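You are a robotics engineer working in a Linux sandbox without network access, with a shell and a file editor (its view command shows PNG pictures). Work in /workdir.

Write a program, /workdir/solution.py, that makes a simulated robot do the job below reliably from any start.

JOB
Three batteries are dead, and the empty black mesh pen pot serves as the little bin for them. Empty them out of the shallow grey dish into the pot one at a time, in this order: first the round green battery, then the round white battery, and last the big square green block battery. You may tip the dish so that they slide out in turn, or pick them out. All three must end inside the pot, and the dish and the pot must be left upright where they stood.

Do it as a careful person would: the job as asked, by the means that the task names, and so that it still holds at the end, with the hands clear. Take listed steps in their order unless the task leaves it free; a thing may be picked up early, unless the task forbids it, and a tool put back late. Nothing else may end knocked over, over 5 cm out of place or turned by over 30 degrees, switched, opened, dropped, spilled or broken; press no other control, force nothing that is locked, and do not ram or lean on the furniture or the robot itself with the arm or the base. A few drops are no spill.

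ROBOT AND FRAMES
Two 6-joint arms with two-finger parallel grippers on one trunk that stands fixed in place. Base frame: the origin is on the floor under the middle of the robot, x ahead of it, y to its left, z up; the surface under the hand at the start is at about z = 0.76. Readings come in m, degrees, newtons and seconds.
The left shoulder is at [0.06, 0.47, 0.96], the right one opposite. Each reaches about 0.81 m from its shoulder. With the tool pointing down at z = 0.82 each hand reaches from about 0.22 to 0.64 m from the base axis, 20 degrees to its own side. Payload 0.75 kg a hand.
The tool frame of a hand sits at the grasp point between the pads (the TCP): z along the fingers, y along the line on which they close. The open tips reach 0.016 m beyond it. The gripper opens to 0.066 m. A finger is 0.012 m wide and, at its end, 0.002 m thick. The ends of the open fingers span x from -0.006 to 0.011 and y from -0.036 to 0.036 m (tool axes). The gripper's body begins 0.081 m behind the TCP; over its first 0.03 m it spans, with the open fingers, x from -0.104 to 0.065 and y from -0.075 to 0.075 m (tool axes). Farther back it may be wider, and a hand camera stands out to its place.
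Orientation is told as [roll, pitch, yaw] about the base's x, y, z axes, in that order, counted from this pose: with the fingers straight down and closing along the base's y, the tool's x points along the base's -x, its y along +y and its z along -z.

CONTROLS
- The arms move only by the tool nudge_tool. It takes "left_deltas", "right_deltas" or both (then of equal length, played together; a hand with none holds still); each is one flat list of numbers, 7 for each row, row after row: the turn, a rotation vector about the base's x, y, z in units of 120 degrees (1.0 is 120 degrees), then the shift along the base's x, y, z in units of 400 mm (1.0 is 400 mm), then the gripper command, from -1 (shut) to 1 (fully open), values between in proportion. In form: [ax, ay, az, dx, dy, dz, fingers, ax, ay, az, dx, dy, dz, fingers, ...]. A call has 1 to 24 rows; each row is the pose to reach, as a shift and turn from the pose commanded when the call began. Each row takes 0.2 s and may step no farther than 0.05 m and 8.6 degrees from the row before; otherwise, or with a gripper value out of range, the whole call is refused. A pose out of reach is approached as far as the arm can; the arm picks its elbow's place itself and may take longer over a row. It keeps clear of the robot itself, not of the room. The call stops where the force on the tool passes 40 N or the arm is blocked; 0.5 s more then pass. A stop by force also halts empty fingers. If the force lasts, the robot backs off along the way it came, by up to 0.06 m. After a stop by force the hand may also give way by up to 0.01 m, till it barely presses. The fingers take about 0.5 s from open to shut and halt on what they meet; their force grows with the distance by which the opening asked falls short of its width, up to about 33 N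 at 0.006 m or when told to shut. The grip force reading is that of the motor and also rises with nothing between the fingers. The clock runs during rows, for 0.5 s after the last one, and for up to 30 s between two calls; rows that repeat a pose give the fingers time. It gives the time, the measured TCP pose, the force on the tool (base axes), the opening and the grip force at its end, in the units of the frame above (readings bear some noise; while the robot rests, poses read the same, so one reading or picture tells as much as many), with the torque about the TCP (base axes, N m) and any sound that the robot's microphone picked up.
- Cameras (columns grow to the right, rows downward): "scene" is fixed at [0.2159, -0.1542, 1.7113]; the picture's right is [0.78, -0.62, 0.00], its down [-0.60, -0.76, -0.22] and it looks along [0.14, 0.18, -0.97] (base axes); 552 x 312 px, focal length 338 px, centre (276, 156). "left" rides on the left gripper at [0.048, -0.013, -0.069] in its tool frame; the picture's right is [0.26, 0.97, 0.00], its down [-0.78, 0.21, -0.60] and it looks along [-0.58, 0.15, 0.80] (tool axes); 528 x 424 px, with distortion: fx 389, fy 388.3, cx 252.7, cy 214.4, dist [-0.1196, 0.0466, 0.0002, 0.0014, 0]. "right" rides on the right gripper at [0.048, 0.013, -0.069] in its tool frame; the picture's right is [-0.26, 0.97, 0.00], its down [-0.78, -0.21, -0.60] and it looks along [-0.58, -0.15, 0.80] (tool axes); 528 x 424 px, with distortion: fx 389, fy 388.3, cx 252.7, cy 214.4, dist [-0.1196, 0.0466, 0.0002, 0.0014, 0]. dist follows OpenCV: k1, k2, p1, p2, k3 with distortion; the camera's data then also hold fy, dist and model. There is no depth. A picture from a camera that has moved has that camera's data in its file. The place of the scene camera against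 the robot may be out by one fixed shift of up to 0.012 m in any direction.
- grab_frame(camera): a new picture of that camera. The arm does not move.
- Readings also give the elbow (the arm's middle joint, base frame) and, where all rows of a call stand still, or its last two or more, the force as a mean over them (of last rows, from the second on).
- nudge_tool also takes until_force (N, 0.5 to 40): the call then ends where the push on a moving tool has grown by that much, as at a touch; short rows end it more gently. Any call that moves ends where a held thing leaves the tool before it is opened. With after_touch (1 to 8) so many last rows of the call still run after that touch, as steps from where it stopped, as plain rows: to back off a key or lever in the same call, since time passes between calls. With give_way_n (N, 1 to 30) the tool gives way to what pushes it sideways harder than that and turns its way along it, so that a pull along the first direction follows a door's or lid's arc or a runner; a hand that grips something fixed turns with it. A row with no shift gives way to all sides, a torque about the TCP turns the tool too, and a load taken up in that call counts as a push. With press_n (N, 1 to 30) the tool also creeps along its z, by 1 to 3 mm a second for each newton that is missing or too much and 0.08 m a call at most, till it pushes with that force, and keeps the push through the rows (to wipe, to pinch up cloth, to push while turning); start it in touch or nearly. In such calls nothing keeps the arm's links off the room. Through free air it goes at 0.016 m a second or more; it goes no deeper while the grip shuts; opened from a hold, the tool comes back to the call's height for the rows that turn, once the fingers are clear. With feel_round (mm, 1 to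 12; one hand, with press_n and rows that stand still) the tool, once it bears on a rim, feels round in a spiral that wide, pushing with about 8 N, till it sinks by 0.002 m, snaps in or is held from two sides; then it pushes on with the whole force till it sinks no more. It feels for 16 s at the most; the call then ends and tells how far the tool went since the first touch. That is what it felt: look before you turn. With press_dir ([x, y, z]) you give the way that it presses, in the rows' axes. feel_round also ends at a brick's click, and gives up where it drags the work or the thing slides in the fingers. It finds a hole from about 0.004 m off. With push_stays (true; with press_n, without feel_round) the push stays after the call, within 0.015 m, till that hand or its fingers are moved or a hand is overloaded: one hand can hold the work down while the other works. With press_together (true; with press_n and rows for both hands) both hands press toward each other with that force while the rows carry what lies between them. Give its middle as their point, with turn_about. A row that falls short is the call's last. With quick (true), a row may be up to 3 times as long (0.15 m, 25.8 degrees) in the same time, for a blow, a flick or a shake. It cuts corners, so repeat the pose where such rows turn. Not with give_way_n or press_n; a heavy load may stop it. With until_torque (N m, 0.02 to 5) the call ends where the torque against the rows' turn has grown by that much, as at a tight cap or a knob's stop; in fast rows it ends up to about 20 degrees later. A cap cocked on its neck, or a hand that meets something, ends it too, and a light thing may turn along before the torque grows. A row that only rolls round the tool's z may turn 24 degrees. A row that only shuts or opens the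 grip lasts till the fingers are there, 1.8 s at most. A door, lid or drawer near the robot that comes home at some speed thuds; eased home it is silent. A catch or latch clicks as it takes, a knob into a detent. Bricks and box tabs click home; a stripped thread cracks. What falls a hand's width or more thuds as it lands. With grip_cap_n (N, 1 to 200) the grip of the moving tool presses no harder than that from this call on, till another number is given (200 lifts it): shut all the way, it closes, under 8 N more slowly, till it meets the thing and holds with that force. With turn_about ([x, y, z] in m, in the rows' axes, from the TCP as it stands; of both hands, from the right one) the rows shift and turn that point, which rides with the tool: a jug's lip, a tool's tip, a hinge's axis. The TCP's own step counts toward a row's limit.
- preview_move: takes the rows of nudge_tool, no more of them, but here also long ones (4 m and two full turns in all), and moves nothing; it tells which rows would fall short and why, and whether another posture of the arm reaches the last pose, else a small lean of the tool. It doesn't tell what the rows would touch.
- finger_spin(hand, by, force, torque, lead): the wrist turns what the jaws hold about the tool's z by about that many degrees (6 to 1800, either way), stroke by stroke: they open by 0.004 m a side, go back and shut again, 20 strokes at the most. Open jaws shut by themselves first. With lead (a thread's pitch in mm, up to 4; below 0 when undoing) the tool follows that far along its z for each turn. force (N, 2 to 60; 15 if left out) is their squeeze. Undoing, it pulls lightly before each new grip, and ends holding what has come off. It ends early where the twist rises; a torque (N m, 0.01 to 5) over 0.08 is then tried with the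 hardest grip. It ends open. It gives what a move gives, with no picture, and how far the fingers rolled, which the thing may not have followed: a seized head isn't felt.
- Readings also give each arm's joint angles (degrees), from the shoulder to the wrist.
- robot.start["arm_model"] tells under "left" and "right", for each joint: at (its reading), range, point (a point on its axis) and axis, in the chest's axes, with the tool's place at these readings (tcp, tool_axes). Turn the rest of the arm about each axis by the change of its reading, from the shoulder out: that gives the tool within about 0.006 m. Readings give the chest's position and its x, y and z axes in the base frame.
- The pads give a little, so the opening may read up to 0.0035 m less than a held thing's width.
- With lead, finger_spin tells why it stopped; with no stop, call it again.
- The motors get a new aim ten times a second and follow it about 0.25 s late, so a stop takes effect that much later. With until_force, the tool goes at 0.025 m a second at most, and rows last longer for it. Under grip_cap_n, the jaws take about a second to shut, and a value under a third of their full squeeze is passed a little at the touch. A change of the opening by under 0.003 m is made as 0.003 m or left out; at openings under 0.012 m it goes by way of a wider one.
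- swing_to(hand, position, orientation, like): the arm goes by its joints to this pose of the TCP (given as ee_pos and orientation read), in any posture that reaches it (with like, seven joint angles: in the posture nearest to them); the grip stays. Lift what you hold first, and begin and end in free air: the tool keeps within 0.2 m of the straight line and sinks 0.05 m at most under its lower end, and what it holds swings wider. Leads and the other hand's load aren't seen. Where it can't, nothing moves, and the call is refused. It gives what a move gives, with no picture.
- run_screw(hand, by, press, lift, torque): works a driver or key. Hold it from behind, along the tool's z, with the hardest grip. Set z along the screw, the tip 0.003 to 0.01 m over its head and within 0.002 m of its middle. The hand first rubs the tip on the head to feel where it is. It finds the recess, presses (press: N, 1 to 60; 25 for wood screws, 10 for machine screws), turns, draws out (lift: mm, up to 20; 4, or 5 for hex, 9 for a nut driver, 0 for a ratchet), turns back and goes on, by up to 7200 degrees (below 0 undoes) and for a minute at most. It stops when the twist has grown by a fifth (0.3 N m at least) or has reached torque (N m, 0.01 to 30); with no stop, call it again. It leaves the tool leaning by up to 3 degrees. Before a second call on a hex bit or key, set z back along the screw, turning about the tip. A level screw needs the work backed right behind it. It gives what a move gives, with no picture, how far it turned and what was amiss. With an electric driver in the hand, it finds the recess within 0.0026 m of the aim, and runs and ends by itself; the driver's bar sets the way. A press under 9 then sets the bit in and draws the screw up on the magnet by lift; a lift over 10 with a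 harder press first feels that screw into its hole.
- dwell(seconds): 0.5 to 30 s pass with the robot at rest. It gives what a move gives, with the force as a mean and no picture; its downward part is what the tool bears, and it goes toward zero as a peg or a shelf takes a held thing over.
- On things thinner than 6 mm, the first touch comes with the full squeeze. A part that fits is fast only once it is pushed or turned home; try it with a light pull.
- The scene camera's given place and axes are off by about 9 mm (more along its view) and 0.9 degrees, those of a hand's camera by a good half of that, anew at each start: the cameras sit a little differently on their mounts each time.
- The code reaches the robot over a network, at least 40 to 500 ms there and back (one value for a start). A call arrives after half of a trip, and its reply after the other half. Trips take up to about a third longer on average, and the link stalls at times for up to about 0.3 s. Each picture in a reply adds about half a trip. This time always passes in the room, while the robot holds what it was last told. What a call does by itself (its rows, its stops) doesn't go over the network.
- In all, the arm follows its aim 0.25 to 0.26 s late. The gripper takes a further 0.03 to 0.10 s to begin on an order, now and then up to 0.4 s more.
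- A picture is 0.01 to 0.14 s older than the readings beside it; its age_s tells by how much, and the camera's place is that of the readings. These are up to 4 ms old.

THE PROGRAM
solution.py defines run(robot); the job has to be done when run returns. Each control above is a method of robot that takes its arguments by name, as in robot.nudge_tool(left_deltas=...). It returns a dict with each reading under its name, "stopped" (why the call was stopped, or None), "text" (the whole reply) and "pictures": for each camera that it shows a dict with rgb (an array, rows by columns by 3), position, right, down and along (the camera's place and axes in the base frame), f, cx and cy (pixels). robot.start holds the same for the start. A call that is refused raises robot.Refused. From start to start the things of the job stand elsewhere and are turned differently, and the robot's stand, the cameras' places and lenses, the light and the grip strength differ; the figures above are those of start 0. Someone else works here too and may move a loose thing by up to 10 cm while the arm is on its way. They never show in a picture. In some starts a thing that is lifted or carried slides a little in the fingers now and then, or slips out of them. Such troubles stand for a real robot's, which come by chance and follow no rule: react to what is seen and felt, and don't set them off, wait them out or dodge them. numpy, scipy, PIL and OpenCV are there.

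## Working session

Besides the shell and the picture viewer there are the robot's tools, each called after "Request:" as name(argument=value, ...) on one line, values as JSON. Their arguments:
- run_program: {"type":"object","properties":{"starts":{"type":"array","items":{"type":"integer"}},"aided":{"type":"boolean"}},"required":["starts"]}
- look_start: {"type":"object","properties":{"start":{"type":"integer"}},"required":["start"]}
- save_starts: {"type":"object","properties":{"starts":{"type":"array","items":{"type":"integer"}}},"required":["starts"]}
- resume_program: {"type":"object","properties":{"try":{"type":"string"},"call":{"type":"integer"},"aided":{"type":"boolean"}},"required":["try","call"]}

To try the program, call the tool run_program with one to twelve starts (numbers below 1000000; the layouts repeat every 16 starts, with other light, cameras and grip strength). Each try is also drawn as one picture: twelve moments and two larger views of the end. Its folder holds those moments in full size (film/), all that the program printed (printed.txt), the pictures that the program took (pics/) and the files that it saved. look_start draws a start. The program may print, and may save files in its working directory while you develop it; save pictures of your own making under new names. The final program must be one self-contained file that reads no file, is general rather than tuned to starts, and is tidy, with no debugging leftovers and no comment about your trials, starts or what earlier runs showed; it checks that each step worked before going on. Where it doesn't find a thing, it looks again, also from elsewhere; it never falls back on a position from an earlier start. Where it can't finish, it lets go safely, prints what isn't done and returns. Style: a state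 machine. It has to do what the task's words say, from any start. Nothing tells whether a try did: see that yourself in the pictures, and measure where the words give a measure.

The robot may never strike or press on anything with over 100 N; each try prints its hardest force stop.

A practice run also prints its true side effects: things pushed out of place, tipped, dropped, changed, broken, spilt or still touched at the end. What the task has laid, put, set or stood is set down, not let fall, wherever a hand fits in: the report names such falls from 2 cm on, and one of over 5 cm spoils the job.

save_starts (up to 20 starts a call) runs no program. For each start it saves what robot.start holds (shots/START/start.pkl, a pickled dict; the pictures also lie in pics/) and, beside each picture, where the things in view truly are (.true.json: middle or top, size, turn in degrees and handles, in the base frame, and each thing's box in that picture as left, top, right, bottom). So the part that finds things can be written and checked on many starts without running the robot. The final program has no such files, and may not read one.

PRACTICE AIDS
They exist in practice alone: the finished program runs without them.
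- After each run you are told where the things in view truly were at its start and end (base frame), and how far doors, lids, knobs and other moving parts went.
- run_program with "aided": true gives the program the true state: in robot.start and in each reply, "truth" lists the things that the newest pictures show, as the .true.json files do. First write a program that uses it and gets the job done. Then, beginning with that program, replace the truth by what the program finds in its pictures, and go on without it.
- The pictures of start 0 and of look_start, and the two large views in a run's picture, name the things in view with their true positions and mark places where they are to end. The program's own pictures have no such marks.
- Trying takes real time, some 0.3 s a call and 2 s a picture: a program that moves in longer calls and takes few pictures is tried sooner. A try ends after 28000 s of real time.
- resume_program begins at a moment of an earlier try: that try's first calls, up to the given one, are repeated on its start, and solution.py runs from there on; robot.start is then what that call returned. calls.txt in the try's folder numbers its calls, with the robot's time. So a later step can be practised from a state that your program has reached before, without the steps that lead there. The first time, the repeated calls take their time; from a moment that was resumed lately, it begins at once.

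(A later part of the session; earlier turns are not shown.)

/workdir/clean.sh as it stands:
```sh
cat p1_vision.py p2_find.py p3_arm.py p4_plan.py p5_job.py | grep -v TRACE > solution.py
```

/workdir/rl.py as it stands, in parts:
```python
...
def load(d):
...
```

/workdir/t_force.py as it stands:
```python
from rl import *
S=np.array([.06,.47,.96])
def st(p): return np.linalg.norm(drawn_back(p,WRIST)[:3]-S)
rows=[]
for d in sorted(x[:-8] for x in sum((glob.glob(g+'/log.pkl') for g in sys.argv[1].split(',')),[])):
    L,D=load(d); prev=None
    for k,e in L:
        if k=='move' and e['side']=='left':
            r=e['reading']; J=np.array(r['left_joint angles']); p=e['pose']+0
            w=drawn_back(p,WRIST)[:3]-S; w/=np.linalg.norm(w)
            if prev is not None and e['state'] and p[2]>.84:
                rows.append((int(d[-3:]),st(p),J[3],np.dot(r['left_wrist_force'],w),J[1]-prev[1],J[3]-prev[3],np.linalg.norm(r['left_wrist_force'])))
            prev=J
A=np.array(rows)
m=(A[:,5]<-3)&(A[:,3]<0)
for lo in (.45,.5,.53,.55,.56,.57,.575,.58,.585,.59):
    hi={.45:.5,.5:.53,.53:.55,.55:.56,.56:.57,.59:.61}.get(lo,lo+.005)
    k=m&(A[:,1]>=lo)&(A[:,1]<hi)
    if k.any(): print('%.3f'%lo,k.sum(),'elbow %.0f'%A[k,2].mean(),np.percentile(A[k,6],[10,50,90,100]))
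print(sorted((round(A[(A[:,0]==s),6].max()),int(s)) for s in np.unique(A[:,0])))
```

Request:
run_program(starts=[309,311,315,318,320,327], aided=true)

```text
start 309: the program ran to its end; ended at 123 s after 70 calls; force stops 0; side effects: none; picture: runs/021_start309/film.png
truly, at the start (base frame, m): green rechargeable battery middle [0.469, 0.188, 0.77], turned -90.0 degrees; pen pot middle [0.369, -0.118, 0.809], turned 152.0 degrees; white rechargeable battery middle [0.469, 0.151, 0.77], turned -90.0 degrees; block battery middle [0.482, 0.102, 0.787], turned -90.0 degrees; battery dish middle [0.47, 0.15, 0.766], turned -90.0 degrees; marker pen middle [0.565, -0.05, 0.769], turned -82.0 degrees; usb stick middle [0.57, 0.11, 0.764], turned -70.0 degrees
truly, at the end (base frame, m): green rechargeable battery middle [0.354, -0.133, 0.771], turned -135.0 degrees; pen pot middle [0.369, -0.119, 0.809], turned 151.0 degrees; white rechargeable battery middle [0.388, -0.114, 0.771], turned -165.0 degrees; block battery middle [0.362, -0.113, 0.777], turned -158.0 degrees
truly, parts that move: racing game case lid turns from 0 (shut) to 115 (open) degrees: 115 at the start, 115 to 115 on the way, 115 at the end; puzzle game case lid turns from 0 (shut) to 115 (open) degrees: 108 at the start, 108 to 108 on the way, 108 at the end; microphone talk button slides from 0 (shut) to 1 (open) mm: -0 at the start, -0 to -0 on the way, -0 at the end
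The round green battery is in the pot.
The round white battery is in the pot.
The green block battery is in the pot.

start 311: the program ran to its end; ended at 107 s after 72 calls; force stops 0; side effects: none; picture: runs/021_start311/film.png
truly, at the start (base frame, m): green rechargeable battery middle [0.419, 0.14, 0.77], turned -90.0 degrees; pen pot middle [0.356, -0.197, 0.809], turned -97.0 degrees; white rechargeable battery middle [0.419, 0.103, 0.77], turned -90.0 degrees; block battery middle [0.42, 0.062, 0.787], turned -90.0 degrees; marker pen middle [0.515, -0.1, 0.769], turned -82.0 degrees; battery dish middle [0.42, 0.1, 0.766], turned -90.0 degrees; usb stick middle [0.52, 0.06, 0.764], turned -70.0 degrees; battery charger middle [0.67, -0.04, 0.773], turned -90.0 degrees; gamepad charging plate middle [0.64, -0.27, 0.766], turned -90.0 degrees
truly, at the end (base frame, m): green rechargeable battery middle [0.337, -0.208, 0.771], turned -168.0 degrees; pen pot middle [0.356, -0.203, 0.809], turned -96.0 degrees; white rechargeable battery middle [0.375, -0.201, 0.771], turned 8.0 degrees; block battery middle [0.354, -0.197, 0.778], turned 11.0 degrees; mug middle [0.53, -0.48, 0.807], turned -120.0 degrees; puzzle game disc middle [0.552, 0.432, 0.764], turned -84.0 degrees
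truly, parts that move: racing game case lid turns from 0 (shut) to 115 (open) degrees: 115 at the start, 115 to 115 on the way, 115 at the end; puzzle game case lid turns from 0 (shut) to 115 (open) degrees: 108 at the start, 108 to 108 on the way, 108 at the end; microphone talk button slides from 0 (shut) to 1 (open) mm: -0 at the start, -0 to -0 on the way, -0 at the end
The round green battery is in the pot.
The round white battery is in the pot.
The green block battery is in the pot.

start 315: the program ran to its end; ended at 109 s after 70 calls; force stops 0; side effects: none; picture: runs/021_start315/film.png
truly, at the start (base frame, m): green rechargeable battery middle [0.419, 0.142, 0.77], turned -90.0 degrees; pen pot middle [0.339, -0.191, 0.809], turned 86.0 degrees; white rechargeable battery middle [0.419, 0.105, 0.77], turned -90.0 degrees; block battery middle [0.451, 0.052, 0.787], turned 88.0 degrees; marker pen middle [0.515, -0.1, 0.769], turned -82.0 degrees; battery dish middle [0.42, 0.099, 0.766], turned -90.0 degrees; usb stick middle [0.52, 0.06, 0.764], turned -70.0 degrees; gamepad charging plate middle [0.64, -0.27, 0.766], turned -90.0 degrees; battery charger middle [0.67, -0.04, 0.773], turned -90.0 degrees
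truly, at the end (base frame, m): green rechargeable battery middle [0.322, -0.197, 0.771], turned -176.0 degrees; pen pot middle [0.34, -0.197, 0.809], turned 86.0 degrees; white rechargeable battery middle [0.345, -0.177, 0.778], turned 60.0 degrees; block battery middle [0.357, -0.202, 0.787], turned -78.0 degrees; mug middle [0.53, -0.48, 0.807], turned -120.0 degrees
truly, parts that move: racing game case lid turns from 0 (shut) to 115 (open) degrees: 115 at the start, 115 to 115 on the way, 115 at the end; puzzle game case lid turns from 0 (shut) to 115 (open) degrees: 108 at the start, 108 to 108 on the way, 108 at the end; microphone talk button slides from 0 (shut) to 1 (open) mm: -0 at the start, -0 to -0 on the way, -0 at the end
The round green battery is in the pot.
The round white battery is in the pot.
The green block battery is in the pot.

start 318: the program ran to its end; ended at 113 s after 73 calls; force stops 0; side effects: none; picture: runs/021_start318/film.png
truly, at the start (base frame, m): green rechargeable battery middle [0.469, 0.09, 0.77], turned -90.0 degrees; pen pot middle [0.478, -0.099, 0.809], turned -75.0 degrees; white rechargeable battery middle [0.469, 0.053, 0.77], turned -90.0 degrees; block battery middle [0.486, 0.015, 0.787], turned 141.0 degrees; battery dish middle [0.47, 0.05, 0.766], turned -90.0 degrees; marker pen middle [0.565, -0.15, 0.769], turned -82.0 degrees; usb stick middle [0.57, 0.01, 0.764], turned -70.0 degrees
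truly, at the end (base frame, m): green rechargeable battery middle [0.48, -0.101, 0.771], turned 43.0 degrees; pen pot middle [0.475, -0.104, 0.809], turned -74.0 degrees; white rechargeable battery middle [0.489, -0.091, 0.771], turned 43.0 degrees; block battery middle [0.468, -0.12, 0.795], turned -36.0 degrees
truly, parts that move: racing game case lid turns from 0 (shut) to 115 (open) degrees: 115 at the start, 115 to 115 on the way, 115 at the end; puzzle game case lid turns from 0 (shut) to 115 (open) degrees: 108 at the start, 108 to 108 on the way, 108 at the end; microphone talk button slides from 0 (shut) to 1 (open) mm: -0 at the start, -0 to -0 on the way, -0 at the end
The round green battery is in the pot.
The round white battery is in the pot.
The green block battery is in the pot.

start 320: the program ran to its end; ended at 98 s after 70 calls; force stops 0; side effects: none; picture: runs/021_start320/film.png
truly, at the start (base frame, m): green rechargeable battery middle [0.469, 0.19, 0.77], turned -90.0 degrees; pen pot middle [0.386, -0.158, 0.809], turned -106.0 degrees; white rechargeable battery middle [0.469, 0.153, 0.77], turned -90.0 degrees; block battery middle [0.47, 0.112, 0.787], turned -90.0 degrees; battery dish middle [0.47, 0.15, 0.766], turned -90.0 degrees; marker pen middle [0.565, -0.05, 0.769], turned -82.0 degrees; usb stick middle [0.57, 0.11, 0.764], turned -70.0 degrees
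truly, at the end (base frame, m): green rechargeable battery middle [0.369, -0.157, 0.771], turned 165.0 degrees; pen pot middle [0.386, -0.162, 0.809], turned -105.0 degrees; white rechargeable battery middle [0.404, -0.16, 0.771], turned -172.0 degrees; block battery middle [0.391, -0.17, 0.78], turned 2.0 degrees; mug middle [0.58, -0.43, 0.807], turned -120.0 degrees
truly, parts that move: racing game case lid turns from 0 (shut) to 115 (open) degrees: 115 at the start, 115 to 115 on the way, 115 at the end; puzzle game case lid turns from 0 (shut) to 115 (open) degrees: 108 at the start, 108 to 108 on the way, 108 at the end; microphone talk button slides from 0 (shut) to 1 (open) mm: -0 at the start, -0 to -0 on the way, -0 at the end
The round green battery is in the pot.
The round white battery is in the pot.
The green block battery is in the pot.

start 327: the program ran to its end; ended at 132 s after 96 calls; force stops 0; side effects: none; picture: runs/021_start327/film.png
truly, at the start (base frame, m): green rechargeable battery middle [0.419, 0.14, 0.77], turned -90.0 degrees; pen pot middle [0.356, -0.197, 0.809], turned -97.0 degrees; white rechargeable battery middle [0.419, 0.103, 0.77], turned -90.0 degrees; block battery middle [0.42, 0.062, 0.787], turned -90.0 degrees; battery dish middle [0.42, 0.1, 0.766], turned -90.0 degrees; marker pen middle [0.515, -0.1, 0.769], turned -82.0 degrees; usb stick middle [0.52, 0.06, 0.764], turned -70.0 degrees; racing game disc middle [0.56, 0.285, 0.764], turned -113.0 degrees; racing game case middle [0.564, 0.285, 0.764], turned -93.0 degrees; racing game case lid middle [0.659, 0.28, 0.83], turned to 115.0 degrees (shut 0.0, open 115.0); puzzle game disc middle [0.552, 0.432, 0.764], turned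 -84.0 degrees; puzzle game case middle [0.556, 0.432, 0.764], turned -89.0 degrees; puzzle game case lid middle [0.643, 0.434, 0.833], turned to 108.0 degrees (shut 0.0, open 115.0); gamepad charging plate middle [0.64, -0.27, 0.766], turned -90.0 degrees; battery charger middle [0.67, -0.04, 0.773], turned -90.0 degrees
truly, at the end (base frame, m): green rechargeable battery middle [0.352, -0.217, 0.771], turned 79.0 degrees; pen pot middle [0.354, -0.208, 0.809], turned -95.0 degrees; white rechargeable battery middle [0.369, -0.194, 0.771], turned -139.0 degrees; block battery middle [0.358, -0.2, 0.786], turned 2.0 degrees; mug middle [0.53, -0.48, 0.807], turned -120.0 degrees; puzzle game disc middle [0.552, 0.432, 0.764], turned -84.0 degrees
truly, parts that move: racing game case lid turns from 0 (shut) to 115 (open) degrees: 115 at the start, 115 to 115 on the way, 115 at the end; puzzle game case lid turns from 0 (shut) to 115 (open) degrees: 108 at the start, 108 to 108 on the way, 108 at the end; microphone talk button slides from 0 (shut) to 1 (open) mm: -0 at the start, -0 to -0 on the way, -0 at the end
The round green battery is in the pot.
Setback: the battery slipped out of the fingers.
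The round white battery is in the pot.
Setback: the pot does not show where it was.
The green block battery is in the pot.
```

```bash
cd /workdir; sh clean.sh; python3 t_force.py 'runs/021*'; python3 - <<'E'
from rl import *
for d in sorted(glob.glob('runs/021*')):
    L,D=load(d); print(d[-3:],end=': '); prev=None
    for k,e in L:
        if k=='state' and e['name']=='FIND_POT': prev=e['pot']
        if k=='picture' and 'pose' in e and e['load'] is not None:
            f=[t[0][2] for n,t in e['fits'] if n=='pot'][-1]
            st=e['state']['name']
            print(('| ' if st=='FIND_POT' else '')+'%.2f/%.2f'%(f[2],f[3]), '' if st=='FIND_POT' else ((f[0][:3]-prev)*1e3).round().astype(int).tolist(),end=' '); prev=f[0][:3]
        if k=='move' and e['state']['name']=='RELEASE': print('L%.0f z%.0f'%(np.hypot(*e['pose'][3:5]),1e3*(e['pose'][2]-prev[2])),end=' ')
    print()
E
python3 ana.py runs/021_start327 72 96 | cut -c1-190
```

```text
0.450 2 elbow 90 [ 6.8 10.9 15.1 16.1]
0.500 5 elbow 74 [18.1 19.2 20.1 20.5]
0.530 4 elbow 66 [20.8 21.2 21.8 21.9]
0.560 31 elbow 53 [ 7.6 20.6 26.6 28.8]
0.570 3 elbow 49 [8.8 9.2 9.5 9.6]
0.575 2 elbow 47 [11.7 19.  26.4 28.2]
[(29, 320), (30, 309), (31, 311), (31, 315), (31, 318), (31, 327)]
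309: | 0.38/0.95  0.30/1.00 [5, 3, 3] 0.26/1.00 [1, 0, -1] L31 z11 | 0.49/1.00  0.44/1.00 [0, 1, -5] 0.32/1.00 [2, 0, -1] L33 z8 | 0.43/1.00  0.35/1.00 [0, 0, -4] 0.39/1.00 [2, 0, -1] L31 z21 
311: | 0.79/0.99  0.41/1.00 [1, 0, -2] 0.47/1.00 [0, 1, -1] L51 z19 | 1.00/0.72  0.55/1.00 [2, -1, -1] 0.54/1.00 [1, 0, -1] L49 z23 | 0.84/0.93  0.35/1.00 [1, 1, -2] 0.46/1.00 [1, 0, -1] L53 z23 
315: | 0.92/0.73  0.64/1.00 [0, -7, 3] 0.59/1.00 [-1, -2, 0] L46 z16 | 0.91/0.76  0.53/0.92 [-1, -6, 3] 0.49/1.00 [-1, -2, -1] L48 z19 | 0.89/0.93  0.58/0.90 [0, -5, 4] 0.67/0.96 [-1, -3, -1] L45 z22 
318: | 0.72/0.98  0.45/0.99 [0, 3, -7] 0.65/1.00 [3, 2, -1] L43 z19 | 0.82/0.79  0.42/1.00 [-1, 2, -5] 0.66/0.99 [4, 2, -2] L43 z16 | 0.66/1.00  0.47/0.99 [-1, 2, -7] 0.67/1.00 [2, 2, -1] L43 z19 
320: | 1.00/0.99  0.59/1.00 [-1, -9, 4] 0.64/1.00 [-2, -3, -1] L44 z20 | 0.95/0.99  0.61/1.00 [0, -8, 4] 0.65/1.00 [-2, -3, 0] L43 z15 | 0.96/0.96  0.61/1.00 [0, -8, 4] 0.68/1.00 [-2, -3, -1] L44 z21 
327: | 0.78/1.00  0.39/1.00 [1, 0, -2] 0.45/1.00 [1, 1, -1] L52 z23 | 0.90/0.98  0.32/1.00 [1, 0, -2] 0.44/1.00 [0, 1, -1] L54 z21 | 0.89/0.87  0.26/1.00 [1, 0, -2] | 0.72/0.72  0.27/1.00 [0, -1, -1] 0.35/1.00 [0, 0, -1] L54 z27 
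== runs/021_start327
  73 pic dish 0.63/0.95/0.95 pot 0.00/0.00/0.00 pot 0.00/0.00/0.00 pot 0.00/0.00/0.00 pot 0.00/0.00/0.00 block 0.83/1.00/0.98 
  76 pic block 0.86/1.00/1.00 
  77 desc miss [ 0.9  1.7  0.2  0.2 -0.2  0.1] Fz 5.7 
  78 pic block 0.88/1.00/0.99 
  79 desc miss [-0.2 -1.6  1.7  0.2 -0.4 -0.2] Fz 5.7 
  80 pic block 0.87/1.00/1.00 
  81 desc miss [-0.3  1.7 -2.3 -0.3  0.3  0.1] Fz 5.9 
81 APPROACH left -> GRASP  cost 0.02 open 48 axes [-90.   0. -14.] half [13.1  8.7 22.8] at [418.   58.3 787.   89.8]
  84 pic pot 0.00/0.89/0.87 
  86 pic pot 0.00/0.25/1.00 pot 0.00/0.25/1.00 pot 0.00/0.26/1.00 
86 CARRY left -> None Interrupted('the pot does not show where it was') 
  88 pic pot 0.00/0.72/0.72 
  90 pic pot 0.00/0.27/1.00 
  91 desc miss [ 1.5 -3.   8.6  0.6 -1.1  0.1] Fz 8.0 
  92 pic pot 0.00/0.35/1.00 area 0 
  95 pic pot 0.00/1.00/0.87 area 1538  [green->[0.352, -0.217, 0.771] 79 15] [white->[0.369, -0.194, 0.771] -139 135] [block->[0.358, -0.2, 0.786] 2 90]
```

```bash
cd /workdir && wc -l solution.py p*.py && cat clean.sh build.sh && cat p1_vision.py
```

```text
  1183 solution.py
   252 p1_vision.py
   325 p2_find.py
   175 p3_arm.py
   106 p4_plan.py
   330 p5_job.py
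    45 probe1.py
    72 probe3.py
    78 probe4.py
    30 probe5.py
  2596 total
cat p1_vision.py p2_find.py p3_arm.py p4_plan.py p5_job.py | grep -v TRACE > solution.py
cat p1_vision.py p2_find.py p3_arm.py p4_plan.py p5_job.py > lib.py
cat lib.py dev.py $1 > solution.py
"""Moves three batteries from the dish into the pen pot, one at a time and in the order asked."""
from collections import namedtuple
from enum import Enum, auto
from itertools import product

import cv2
import numpy as np
from scipy.spatial.transform import Rotation

TABLE = 0.76
DISH_OUTER, DISH_INNER = np.array([0.065, 0.045]), np.array([0.0624, 0.0424])
DISH_FLOOR, DISH_TOP = TABLE + 0.003, TABLE + 0.012
POT_RADIUS, POT_INNER, POT_TOP = 0.040, 0.036, TABLE + 0.098
CELL_RADIUS, CELL_HALF, CAP_START, CAP_END = 0.00715, 0.0254, 0.0139, 0.0237
BLOCK_HALF = np.array([0.0131, 0.0087, 0.0228])
BLOCK_RESTS = [BLOCK_HALF[order] for order in ([0, 1, 2], [2, 0, 1], [2, 1, 0])]
TIP = np.array([0.0032, 0.0, 0.016])
UP = np.array([0.0, 0.0, 1.0])
DOWNWARD = np.diag([-1.0, 1.0, -1.0])
NAMES = {"green": "round green battery", "white": "round white battery", "block": "green block battery"}
MIDDLE, BETWEEN_ARMS = (0.48, 0.0), (0.36, 0.0)
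PICK_REACH, POT_REACH = 0.65, 0.745
LEAST_AREA, MOST_SETBACKS = 7e-5, 10
FULL_OPENING, RELEASE_GAP = 0.066, 0.011
UPPER_ARM, FOREARM, WRIST = 0.306, 0.3, 0.2
# Distances from shoulder to wrist. Beyond the easy reach, joint friction reads almost as high as the force limit.
EASY_REACH, LONG_REACH, FULL_REACH, FLIP = 0.566, 0.578, 0.6, 165
PLAY, BEARING_FORCE = np.array([2.25, 0.65]), 8.5
LOWEST_LOOK, CLEAR_HEIGHT = TABLE + 0.15, TABLE + 0.18
Sight = namedtuple("Sight", "point flipped least_lean most_lean")
SURVEY = Sight((-0.035, 0.0, 0.15), False, 0, 20)
POT_FROM_ABOVE = Sight((-0.115, 0.0, 0.094), True, 42, 58)
POT_PAST_LOAD = Sight((0.0, 0.07, 0.12), True, 25, 58)


def turn(vector):
    return Rotation.from_rotvec(vector, degrees=True).as_matrix()


def heading(angle):
    return np.array([np.cos(np.radians(angle)), np.sin(np.radians(angle))])


def wrapped(angle):
    return (angle + 180) % 360 - 180


def apart(a, b):
    return np.hypot(a[0] - b[0], a[1] - b[1])


def corners(half):
    return np.array(list(product((-1, 1), repeat=len(half)))) * half


def ring(radius, z, count=48):
    return np.c_[radius * heading(np.arange(count) * 360 / count).T, np.full(count, z)]


def placed(points, x, y, z, yaw):
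    return points @ turn([0, 0, yaw]).T + [x, y, z]


def dish_hull():
    return np.vstack([np.c_[corners(DISH_OUTER), np.full(4, z)] for z in (TABLE, DISH_TOP)])


def finger_section(side, opening, back):
    """Corners of a finger's cross-section in the tool frame, `back` metres behind its tip."""
    xs = (0.0081 + 0.218 * back, -0.0017 - 0.326 * back)
    ys = (opening / 2 + 0.0825 * back, opening / 2 + 0.0021 + 0.389 * min(back, 0.066))
    return np.array([[x, side * y, TIP[2] - back] for x in xs for y in ys])


def finger_wedge(side, opening, length):
    return np.vstack([finger_section(side, opening, back) for back in (0.0, length)])


def finger_root(side, opening):
    section = finger_section(side, opening, 0.058)
    return np.vstack([section, section + [0.0115, 0.0, -0.008], section + [0.0115, 0.0, -0.014]])


class View:
    """A picture, its camera's pose, and colour maps measured against the bare table."""

    def __init__(self, picture, position=None, axes=None):
        self.focal = np.array([picture["f"], picture.get("fy", picture["f"])])
        self.centre = np.array([picture["cx"], picture["cy"]])
        self.dist = picture.get("dist", np.zeros(5))
        self.position = np.array(picture["position"]) if position is None else position
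        self.axes = np.c_[picture["right"], picture["down"], picture["along"]] if axes is None else axes
        rgb = cv2.GaussianBlur(picture["rgb"].astype(np.float32), (0, 0), 0.7)
        self.free = np.ones(rgb.shape[:2], np.float32)
        grey = rgb.mean(2)
        plain = (np.ptp(rgb, axis=2) < 0.25 * grey) & (grey > 0.8 * np.percentile(grey, 95))
        white = np.median(rgb[plain], axis=0) if plain.any() else np.full(3, 160.0)
        red, green, blue = np.moveaxis(rgb / white.astype(np.float32), 2, 0)
        self.light = (red + green + blue) / 3
        self.chroma = green - (red + blue) / 2
        self.green = self.chroma / (self.light + 0.08)
        self.blue = (blue - red) / (self.light + 0.08)

    def rays(self, points):
        local = (points - self.position) @ self.axes
        return local[..., :2] / np.maximum(local[..., 2:], 0.002)

    def pixels(self, rays):
        x, y = np.moveaxis(rays, -1, 0)
        k1, k2, p1, p2, k3 = self.dist
        r = np.minimum(x * x + y * y, 1.2)
        scale = 1 + r * (k1 + r * (k2 + r * k3))
        scale += 2 * np.clip(p1 * y + p2 * x, -0.02, 0.02)
        return np.stack([x * scale + p2 * r, y * scale + p1 * r], -1) * self.focal + self.centre

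    def project(self, points):
        return self.pixels(self.rays(points))

    def sample(self, image, pixels):
        grid = pixels.reshape(-1, pixels.shape[-2], 2).astype(np.float32)
        return cv2.remap(image, grid, None, cv2.INTER_LINEAR).reshape(pixels.shape[:-1])

    def scale(self, point):
        """Pixels to the metre at this point."""
        return self.focal[0] / np.linalg.norm(self.position - point)

    def outline(self, solid):
        """Indices of the corners of a convex solid that make up its silhouette, in order."""
        return cv2.convexHull(self.rays(solid).astype(np.float32), returnPoints=False)[:, 0]

    def silhouette(self, solid):
        loop = solid[self.outline(solid)]
        steps = np.linspace(0, 1, 24, endpoint=False)[:, None]
        border = loop[:, None] + steps * (np.roll(loop, -1, 0) - loop)[:, None]
        mask = np.zeros(self.free.shape, np.uint8)
        cv2.fillPoly(mask, [np.round(self.project(border.reshape(-1, 3))).astype(np.int32)], 1)
        return mask

    def hide(self, solid, where=1):
        self.free[cv2.dilate(self.silhouette(solid) * where, np.ones((7, 7), np.uint8)) > 0] = 0

    def hide_hand(self, position, axes, opening, load):
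        """Hides the fingers and their load. The roots are too near for a sure outline, so the picture must agree."""
        dark = cv2.morphologyEx((self.light < 0.6).astype(np.uint8), cv2.MORPH_OPEN, np.ones((25, 25), np.uint8))
        for side in (-1, 1):
            self.hide(finger_wedge(side, opening, 0.066) @ axes.T + position)
            self.hide(finger_root(side, opening) @ axes.T + position, dark)
        if load is not None:
            self.hide(load @ axes.T + position)

    def shows(self, points):
        return self.sample(self.free, self.project(points)) > 0.99

    def level(self, pivot, tilt, height):
        """Moves the camera so that a table seen tilted about the pivot and too high comes to lie at TABLE."""
        back = turn([*tilt, 0]).T
        self.position = back @ (self.position - pivot) + pivot - height * UP
        self.axes = back @ self.axes

    def plan(self, centre, span, step, z):
        """The points of a square patch of the level plane at z, and their pixels."""
        line = np.arange(-span, span + step / 2, step)
        x, y = np.meshgrid(centre[0] + line, centre[1] + line)
        points = np.dstack([x, y, np.full_like(x, z)])
        return points, self.project(points)


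Edge = namedtuple("Edge", "loop image contrast keep", defaults=(None,))
Fit = namedtuple("Fit", "values error seen share")


def edge_samples(view, edge, place, spacing=5.0):
    """Points along a closed loop, with their pixels and the outward normals there."""
    start, end = edge.loop, np.roll(edge.loop, -1, 0)
    a, b = view.project(place(start)), view.project(place(end))
    length = np.linalg.norm(b - a, axis=1) + 1e-9
    total = np.r_[0, np.cumsum(length)]
    at = np.linspace(0, total[-1], int(np.clip(total[-1] / spacing, 24, 240)), endpoint=False) + 1e-6
    index = np.searchsorted(total, at) - 1
    points = start[index] + ((at - total[index]) / length[index])[:, None] * (end - start)[index]
    sense = np.sign(np.sum(a[:, 0] * b[:, 1] - a[:, 1] * b[:, 0]))
    normals = sense * ((b - a) / length[:, None])[index][:, ::-1] * [1, -1]
    keep = np.ones(len(points), bool) if edge.keep is None else edge.keep(points)
    return points[keep], view.project(place(points[keep])), normals[keep]


def fit_edges(view, edges, place, values, spread, reaches, tolerance=1.2):
    """Adjusts `values` until the loops, put into the view by place(points, values), lie on the picture's edges.

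    edges(values) lists the loops. An edge's image must fall outwards by at least its contrast a pixel.
    """
    prior, values, spread = np.array(values, float), np.array(values, float), np.array(spread, float)
    for reach in reaches:
        offsets = np.arange(-reach - 1, reach + 1.1, 0.5)
        points, normals, targets, seen, total = [], [], [], 0, 0
        for edge in edges(values):
            model, pixels, outward = edge_samples(view, edge, lambda p: place(p, values))
            line = pixels[:, None] + offsets[:, None] * outward[:, None]
            free = view.sample(view.free, line) > 0.99
            fall = -np.gradient(view.sample(edge.image, line), 0.5, axis=1) / edge.contrast
            fall *= cv2.erode(free.astype(np.uint8), np.ones((1, 3), np.uint8))
            best = np.argmax(fall * (1 - 0.5 * (offsets / (reach + 1)) ** 2), axis=1)
            peak = fall[np.arange(len(best)), best]
            weight = np.clip(fall - 0.6 * peak[:, None], 1e-9, None) * (abs(offsets - offsets[best, None]) < 2.1)
            shift = (weight * offsets).sum(1) / weight.sum(1)
            visible = free[:, abs(offsets) < 2.1].all(1)
            found = visible & (peak > 1)
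            points.append(model[found])
            normals.append(outward[found])
            targets.append((pixels + shift[:, None] * outward)[found])
            seen, total = seen + visible.sum(), total + len(model)
        points, normals, targets = np.vstack(points), np.vstack(normals), np.vstack(targets)
        if len(points) < 10:
            return Fit(prior, spread, seen / max(total, 1), 0.0)

        def misses(trial):
            return np.sum((view.project(place(points, trial)) - targets) * normals, axis=1)

        miss = misses(values)
        slope = np.column_stack([(misses(values + 0.01 * step) - miss) / 0.01 for step in np.diag(spread)])
        change, lead = np.zeros(len(values)), (values - prior) / spread
        for width in np.geomspace(reach, max(tolerance / 2, reach / 6), 6):
            weight = 1 / (1 + ((miss + slope @ change) / width) ** 2) ** 2
            stiffness = slope.T @ (weight[:, None] * slope) + np.eye(len(values))
            change = -np.linalg.solve(stiffness, slope.T @ (weight * miss) + lead)
        values = values + change * spread
    error = np.sqrt(np.diag(np.linalg.inv(stiffness))) * spread
    return Fit(values, error, seen / total, np.sum(abs(misses(values)) < tolerance) / seen)


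def calibrate_camera(picture, position, axes, opening):
    """The hand camera's true place and axes in the tool frame, from the outline of the open fingers."""
    view = View(picture, position, axes)
    darkness = -np.log(view.light + 0.05)
    edges = []
    for side in (-1, 1):
        wedge = finger_wedge(side, opening, 0.045)
        edges.append(Edge(wedge[view.outline(wedge)], darkness, 0.06, lambda points: points[:, 2] > -0.02))
    samples = [edge_samples(view, edge, lambda points: points, 12.0) for edge in edges]
    points, _, normals = (np.vstack(part) for part in zip(*samples))
    across, along = np.arange(-0.012, 0.0121, 0.0015), np.arange(-0.024, 0.0241, 0.003)
    shifts = np.array(list(product(across, across, along))) @ axes.T
    pixels = view.project(points - shifts[:, None])
    inside, outside = (view.sample(view.light, pixels + step * normals) for step in (-6, 6))
    counted = view.sample(view.free, pixels)
    start = shifts[np.argmax(np.sum(counted * (np.minimum(outside, 0.6) - 2 * inside), axis=1))]

    def place(points, values):
        return (points - position - values[:3]) @ turn(values[3:]) + position

    fit = fit_edges(view, lambda values: edges, place, np.r_[start, 0, 0, 0], [0.006] * 3 + [0.4] * 3, (10, 6, 3, 2))
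    return position + fit.values[:3], turn(fit.values[3:]) @ axes, fit
```

```bash
cd /workdir && cat p2_find.py
```

```text
def ramp(values, low, high):
    return np.clip((values - low) / (high - low), 0, 1).astype(np.float32)


Patch = namedtuple("Patch", "image z covers weight")


def peaks(scores, points, spacing, count):
    """Indices of the highest scores on a grid of points, no two of them closer than the spacing."""
    scores = scores.copy()
    while count > 0 and scores.max() > -np.inf:
        at = np.unravel_index(np.argmax(scores), scores.shape)
        scores[np.linalg.norm(points - points[at], axis=2) < spacing] = -np.inf
        count -= 1
        yield at


def match(view, patches, centre, span, step, radius, angles, count=1):
    """The best places (score, x, y, yaw) for a pattern of level patches. What is hidden counts as half."""
    line = np.arange(-round(radius / step), round(radius / step) + 1) * step
    u, v = np.meshgrid(line, line)
    layers = []
    for patch in patches:
        points, pixels = view.plan(centre, span + line[-1], step, patch.z)
        layers.append(view.sample((2 * patch.image - 1) * view.free, pixels))
    scores = []
    for angle in angles:
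        c, s = heading(angle)
        kernels = [patch.covers(c * u + s * v, c * v - s * u).astype(np.float32) for patch in patches]
        scores.append(sum(patch.weight * cv2.filter2D(layer, -1, kernel / kernel.sum())
                          for patch, layer, kernel in zip(patches, layers, kernels)))
    inner = np.s_[len(line) // 2:-(len(line) // 2), len(line) // 2:-(len(line) // 2)]
    best = np.max(scores, 0)[inner] / sum(patch.weight for patch in patches)
    yaws, points = np.asarray(angles)[np.argmax(scores, 0)][inner], points[inner]
    return [(float(best[at]), *points[at][:2], float(yaws[at])) for at in peaks(best, points, radius, count)]


def box(half_x, half_y, shift=0.0):
    return lambda u, v: (abs(u - shift) <= half_x) & (abs(v) <= half_y)


def frame(half_x, half_y, width):
    return lambda u, v: box(half_x + width, half_y + width)(u, v) & ~box(half_x, half_y)(u, v)


def band(inner, outer):
    return lambda u, v: (np.hypot(u, v) >= inner) & (np.hypot(u, v) <= outer)


def bare_map(view):
    return ramp(view.light, 0.55, 0.8) * ramp(abs(view.blue), 0.1, 0.05)


def spot_dish(view, centre, span):
    grey_blue = ramp(view.blue, 0.04, 0.1) * ramp(view.blue, 0.45, 0.3)
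    dish = np.maximum(grey_blue * ramp(view.light, 0.2, 0.35) * ramp(view.light, 0.95, 0.8), ramp(view.green, 0.1, 0.3))
    patches = [Patch(dish, DISH_TOP, box(*DISH_OUTER), 1), Patch(dish, DISH_TOP, frame(*DISH_OUTER - 0.012, 0.012), 1),
               Patch(bare_map(view), DISH_TOP, frame(*DISH_OUTER + 0.002, 0.012), 1.5)]
    return match(view, patches, centre, span, 0.003, 0.1, np.arange(0, 180, 5))[0]


def spot_pot(view, centre, span, count):
    """Dark round shapes of the pot's size, for a camera too far away to make out its rim."""
    dark, middle = ramp(view.light, 0.8, 0.6) * ramp(abs(view.blue), 0.5, 0.3), (TABLE + POT_TOP) / 2
    patches = [Patch(dark, TABLE, band(0.02, 0.035), 1), Patch(dark, POT_TOP, band(0.025, 0.039), 1),
               Patch(1 - dark, middle, band(0.047, 0.062), 2)]
    return match(view, patches, centre, span, 0.003, 0.063, [0], count)


def spot_rim(view, centre, span, top, count):
    """Thin dark rings of the size of the pot's rim."""
    dark = ramp(view.light, 0.55, 0.3)
    patches = [Patch(dark, top, band(POT_INNER, POT_RADIUS), 2), Patch(1 - dark, top, band(0.042, 0.047), 1.5),
               Patch(1 - dark, top, band(0.029, 0.034), 0.5)]
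    return match(view, patches, centre, span, 0.002, 0.048, [0], count)


def fit_dish(view, x, y, yaw, pivot, spread, reaches):
    """Fits the dish's x, y and yaw, and how far the view is off level (two tilts about the pivot and a height)."""
    def place(points, values):
        level = placed(points, values[0], values[1], values[5], values[2])
        return (level - pivot) @ turn([values[3], values[4], 0]).T + pivot

    mouth, shell = np.c_[corners(DISH_INNER), np.full(4, DISH_TOP)], dish_hull()
    shade, tint = -view.light, np.minimum(view.blue, 0.16)

    def edges(values):
        return [Edge(mouth[[0, 1, 3, 2]], shade, 0.025), Edge(shell[view.outline(place(shell, values))], tint, 0.015)]

    return fit_edges(view, edges, place, [x, y, yaw, 0, 0, 0], spread, reaches)


def fit_pot(view, x, y, top):
    """Fits the middle of the pot's rim, and the tilt that the camera's own tilt lends it."""
    def place(points, values):
        return points @ turn([values[3], values[4], 0]).T + values[:3]

    rim = np.vstack([ring(POT_RADIUS, 0.0), ring(POT_RADIUS, -0.003)])
    shade = -view.light

    def edges(values):
        return [Edge(rim[view.outline(place(rim, values))], shade, 0.05)]

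    return fit_edges(view, edges, place, [x, y, top, 0, 0], [0.004, 0.004, 0.008, 2, 2], (12, 8, 4, 3, 2),
                     max(1.2, 0.0004 * view.scale([x, y, top])))


def disc(view, radius, place):
    """A round kernel of this radius, at the scale of things on the table near this place."""
    size = 2 * round(radius * view.scale([*place[:2], TABLE])) + 1
    return cv2.getStructuringElement(cv2.MORPH_ELLIPSE, (size, size))


def without_print(view, image, place):
    """Fills in the gaps that lettering leaves in a map near this place."""
    return cv2.morphologyEx(image, cv2.MORPH_CLOSE, disc(view, 0.0016, place))


def label_map(view, name, place, shaded=False):
    """How much each pixel near this place looks like the label of this battery, from 0 to 1."""
    if name == "white":
        size = round(0.024 * view.scale([*place[:2], TABLE]))
        stands_out = cv2.morphologyEx(view.light, cv2.MORPH_TOPHAT, np.ones((size, size), np.uint8))
        label = ramp(view.light / (0.78 if shaded else 1.0), 0.55, 0.8) * ramp(stands_out, 0.04, 0.12)
        label *= ramp(abs(view.blue + 0.04), 0.12, 0.06) * ramp(view.green, 0.15, 0.08)
    else:
        hue = view.blue / np.maximum(view.green, 0.1)
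        label = ramp(view.green, 0.12, 0.3) * (ramp(hue, 0.2, 0.45) if name == "green" else ramp(hue, 0.45, 0.2))
    return without_print(view, label, place)


def spot_lying_cell(view, label, dark, centre, span, floor, like):
    """Likely x, y, z and yaw of a lying round battery: a label, a dark cap at its plus end, and no label beside it."""
    z, half, middle = floor + 1.3 * CELL_RADIUS, (CELL_HALF + CAP_START) / 2, (CAP_START - CELL_HALF) / 2
    patches = [Patch(label, z, box(half, 0.006, middle), 2), Patch(dark, z, box(0.005, 0.006, CAP_START + 0.006), 1),
               Patch(1 - label, z, frame(CELL_HALF, CELL_RADIUS + 0.001, 0.003), 1)]
    angles = like.place[3] + np.array([-8, 0, 8, 172, 180, 188]) if like else np.arange(0, 360, 10)
    spots = [spot[1:] for spot in match(view, patches, centre, span, 0.0012, 0.032, angles, 2) if spot[0] > 0]
    spots += [like.place[[0, 1, 3]]] if like else []
    for (x, y, yaw), flipped, shift in product(spots, (False, True), (-0.004, 0.0, 0.004)):
        yield [*([x, y] + (shift + 2 * flipped * middle) * heading(yaw)), floor + CELL_RADIUS, yaw + 180 * flipped]


def spot_standing_cell(view, label, dark, centre, span, floor, axis):
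    """Likely x, y, z and yaw of a round battery that stands with its plus end pointing along the axis."""
    def vote(image, heights, bearings, radius):
        offsets = [np.dstack([*radius * heading(facing + bearing), 0 * facing]) + height * axis
                   for height, bearing in product(heights, bearings)]
        return view.sample((2 * image - 1) * view.free, view.project(points + offsets)).mean(0)

    points = view.plan(centre, span, 0.002, floor + CELL_HALF)[0]
    facing = np.degrees(np.arctan2(view.position[1] - points[..., 1], view.position[0] - points[..., 0]))
    score = 0
    for image, heights, weight in ((label, (-0.02, -0.01, 0.0, 0.01), 1), (dark, (0.016, 0.021), 1.5)):
        on, beside = vote(image, heights, (-45, 0, 45), CELL_RADIUS), vote(image, heights, (-90, 90), 1.5 * CELL_RADIUS)
        score += weight * (on - beside)
    return [[*points[at], 0.0] for at in peaks(score, points, 0.006, 4) if score[at] > 0.5]


def fit_battery(view, edges, start, doubt, tolerance):
    return fit_edges(view, edges, lambda points, values: placed(points, *values), start, [0.004, 0.004, doubt, 6],
                     (8, 5, 3, 2, 2), max(1.2, tolerance * view.scale(start[:3])))


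def cell_candidates(view, name, centre, span, floor, doubt, like):
    """Ways (score, half sizes, fit) to lay a round battery's label and cap on the picture's edges."""
    def sleeve(start, end, values, spread=87):
        eye = (view.position - values[:3]) @ turn([0, 0, values[3]]) @ rest
        arc = CELL_RADIUS * heading(np.degrees(np.arctan2(eye[2], eye[1])) + np.linspace(-spread, spread, 13)).T
        return np.vstack([np.c_[np.full(13, start), arc], np.c_[np.full(13, end), arc[::-1]]]) @ rest.T

    def edges(values):
        return [Edge(sleeve(-CELL_HALF, CAP_START, values), tint, 0.03 if name == "green" else 0.02),
                Edge(sleeve(CAP_START, CAP_END, values), shade, 0.02,
                     lambda points: points @ rest[:, 0] > CAP_START + 0.001)]

    def cover(image, start, end, values):
        inside = view.silhouette(placed(sleeve(start, end, values, 50), *values)) * view.free
        return np.sum(image * inside) / max(inside.sum(), 1)

    label = label_map(view, name, centre, shaded=like is not None)
    tint = without_print(view, 4 * view.chroma if name == "green" else view.light - 2 * view.blue, centre)
    shade = without_print(view, -view.light, centre)
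    dark = without_print(view, ramp(view.light, 0.55, 0.38) * ramp(abs(view.green), 0.25, 0.12), centre)
    for pitch in (0, -90, 90):
        rest = turn([0, pitch, 0])
        if like and like.rolls != (pitch == 0):
            continue
        spots = (spot_standing_cell(view, label, dark, centre, span, floor, rest[:, 0]) if pitch else
                 spot_lying_cell(view, label, dark, centre, span, floor, like))
        for spot in spots:
            fit = fit_battery(view, edges, spot, doubt, 0.0004)
            score = min(cover(label, -0.018, 0.006, fit.values), 0.5)
            score = score if like else min(score, cover(dark, 0.016, 0.022, fit.values))
            yield score, abs(rest) @ [CELL_HALF, CELL_RADIUS, CELL_RADIUS], fit


def rounded_box(half, radius=0.0015):
    return np.vstack([corners(half - radius + radius * np.eye(3)[axis]) for axis in range(3)])


def spot_block(view, centre, span, floor, rests, angles):
    """Likely ways (score, half sizes, x, y, yaw) in which the block battery rests, the best first."""
    label, spots = label_map(view, "block", centre), []
    if span > 0.03:
        blob = Patch(label, floor + 0.015, band(0, 0.012), 1)
        score, *centre, _ = match(view, [blob], centre, span, 0.002, 0.03, [0])[0]
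        if score < 0:
            return spots
    vote = (2 * label - 1) * view.free
    for half, yaw in product(rests, angles):
        solid = rounded_box(half) @ turn([0, 0, yaw]).T
        place, step = np.r_[centre[:2], floor + half[2]], min(span, 0.02) / 4
        for step in step / np.array([1, 3]):
            places = place + [[*shift, 0] for shift in step * np.array(list(product(range(-4, 5), repeat=2)))]
            border = Edge(solid[view.outline(solid + place)], None, None)
            points, _, outward = edge_samples(view, border, lambda points: points + place, 8.0)
            pixels = view.project(points + places[:, None])
            depths = np.array([0.001, 0.003]) * view.scale(place)
            scores = sum(view.sample(vote, pixels - depth * outward) - view.sample(vote, pixels + depth * outward)
                         for depth in depths).mean(1) / 4
            place = places[np.argmax(scores)]
        spots.append((scores.max(), half, *place[:2], yaw))
    return sorted(spots, key=lambda spot: -spot[0])


def block_candidates(view, centre, span, floor, doubt, like):
    """Ways (score, half sizes, fit) to lay the block battery's outline on the picture's edges."""
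    def edges(values):
        return [Edge(solid[view.outline(placed(solid, *values))], tint, 0.03)]

    tint = without_print(view, 4 * view.chroma, centre)
    rests = [like.half] if like else BLOCK_RESTS
    angles = like.place[3] + np.array([-8, 0, 8]) if like else np.arange(0, 180, 10)
    for score, half, x, y, yaw in spot_block(view, centre, span, floor, rests, angles)[:5]:
        solid = rounded_box(half)
        yield score, half, fit_battery(view, edges, [x, y, floor + half[2], yaw], doubt, 0.0006)


class Battery(namedtuple("Battery", "name half place plain", defaults=(True,))):
    """A battery at rest: its half sizes, the x, y, z and yaw of its middle, and whether it was seen plainly."""

    @property
    def rolls(self):
        return self.name != "block" and self.half[0] > self.half[2]

    @property
    def hull(self):
        if not self.rolls:
            return corners(self.half)
        return np.vstack([ring(CELL_RADIUS, end, 12)[:, ::-1] for end in (-CELL_HALF, CELL_HALF)])


def locate_battery(view, name, centre, span, floor, doubt, like=None):
    """The battery of this name near the centre, or None. `doubt` is the uncertainty of the floor's height.

    With `like`, the hand is close above and shades it, and it must rest and be turned much like that one.
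    """
    search = centre, span, floor, doubt, like
    candidates = list(block_candidates(view, *search) if name == "block" else cell_candidates(view, name, *search))
    TRACE.append((name, candidates))
    good = [(fit.seen > 0.7 and fit.share > 0.64, score + fit.share, half, fit.values)
            for score, half, fit in candidates if score > 0.25 and fit.seen > 0.4 and fit.share > 0.48]
    if not good:
        return None
    plain, _, half, (x, y, z, yaw) = max(good, key=lambda entry: entry[1] + 0.3 * (entry[0] and not like))
    if like:
        yaw = like.place[3] + wrapped(2 * (yaw - like.place[3])) / 2
    return Battery(name, half, np.array([x, y, z, yaw]), plain)


def locate_dish(view, centre, span, pivot):
    """The values of fit_dish for the dish near the centre, or None."""
    score, x, y, yaw = spot_dish(view, centre, span)
    fit = fit_dish(view, x, y, yaw, pivot, [0.006, 0.006, 4, 3, 3, 0.006], (12, 8, 4, 3, 2))
    TRACE.append(("dish", [(score, None, fit)]))
    return fit.values if score > 0.25 and fit.seen > 0.5 and fit.share > 0.72 else None


def locate_pot(view, centre, span, least_seen=0.25):
    """The middle of the pot's rim, or None. It must be a sharp dark ring with see-through mesh inside."""
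    tops = centre[2] + np.array([-0.012, 0.0, 0.012])
    spots = [(*spot, top) for top in tops for spot in spot_rim(view, centre, span, top, 2)]
    for _, x, y, _, top in sorted(spots, reverse=True)[:4]:
        fit = fit_pot(view, x, y, top)
        TRACE.append(("pot", [(0.0, None, fit)]))
        if fit.seen > least_seen and fit.share > max(0.6, 1.1 - 2 * fit.seen) and abs(fit.values[2] - POT_TOP) < 0.04:
            loops = np.stack([ring(radius, 0.0, 120) for radius in (0.038, 0.032)]) + fit.values[:3]
            rim, mesh = view.sample(view.light, view.project(loops))[:, view.shows(loops).all(0)]
            if len(rim) and np.median(rim) < min(0.55, np.percentile(mesh, 88) - 0.15):
                return fit.values[:3]
    return None


def area_in_pot(view, pot, name):
    """How many square metres show inside the pot that may be this battery's label or bare metal end."""
    floor = ring(POT_INNER - 0.003, TABLE + 0.005 - POT_TOP) + pot
    label = np.maximum(label_map(view, name, pot), label_map(view, "white", pot) * (name != "block"))
    label = cv2.morphologyEx(label, cv2.MORPH_OPEN, np.ones((5, 5), np.uint8)) * view.silhouette(floor)
    if name != "block":
        # Against the wall, only a solid bright spot differs from the table that shows through the mesh.
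        bright = ramp(cv2.morphologyEx(view.light, cv2.MORPH_OPEN, disc(view, 0.002, pot)), 0.75, 0.9)
        label = np.maximum(label, bright * view.silhouette(np.vstack([floor, floor + 2 * CELL_HALF * UP])))
    label *= view.silhouette(ring(POT_INNER, 0.0) + pot) * view.free
    TRACE.append(("area", label.sum() / view.scale(floor.mean(0)) ** 2))
    return label.sum() / view.scale(floor.mean(0)) ** 2


def clutter_near(view, centre):
    """Points near the centre where something dark or strongly coloured lies, other than what the view hides."""
    thing = ((view.light < 0.4) | (abs(view.blue) > 0.3)) & (view.green < 0.15)
    points, pixels = view.plan(centre, 0.05, 0.002, TABLE + 0.008)
    return points[view.sample(thing * view.free, pixels) > 0.9]


def bare_places(view, centre, span, radius):
    """Places near the centre with nothing but bare table within the radius, the roomiest first."""
    step = 0.005
    points, pixels = view.plan(centre, span + radius, step, TABLE)
    bare = view.sample(bare_map(view) * view.free, pixels) > 0.5
    room = step * cv2.distanceTransform(np.pad(bare, 1).astype(np.uint8), cv2.DIST_L2, 5)[1:-1, 1:-1]
    return points[room > radius][np.argsort(-room[room > radius]), :2]
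TRACE = []
```

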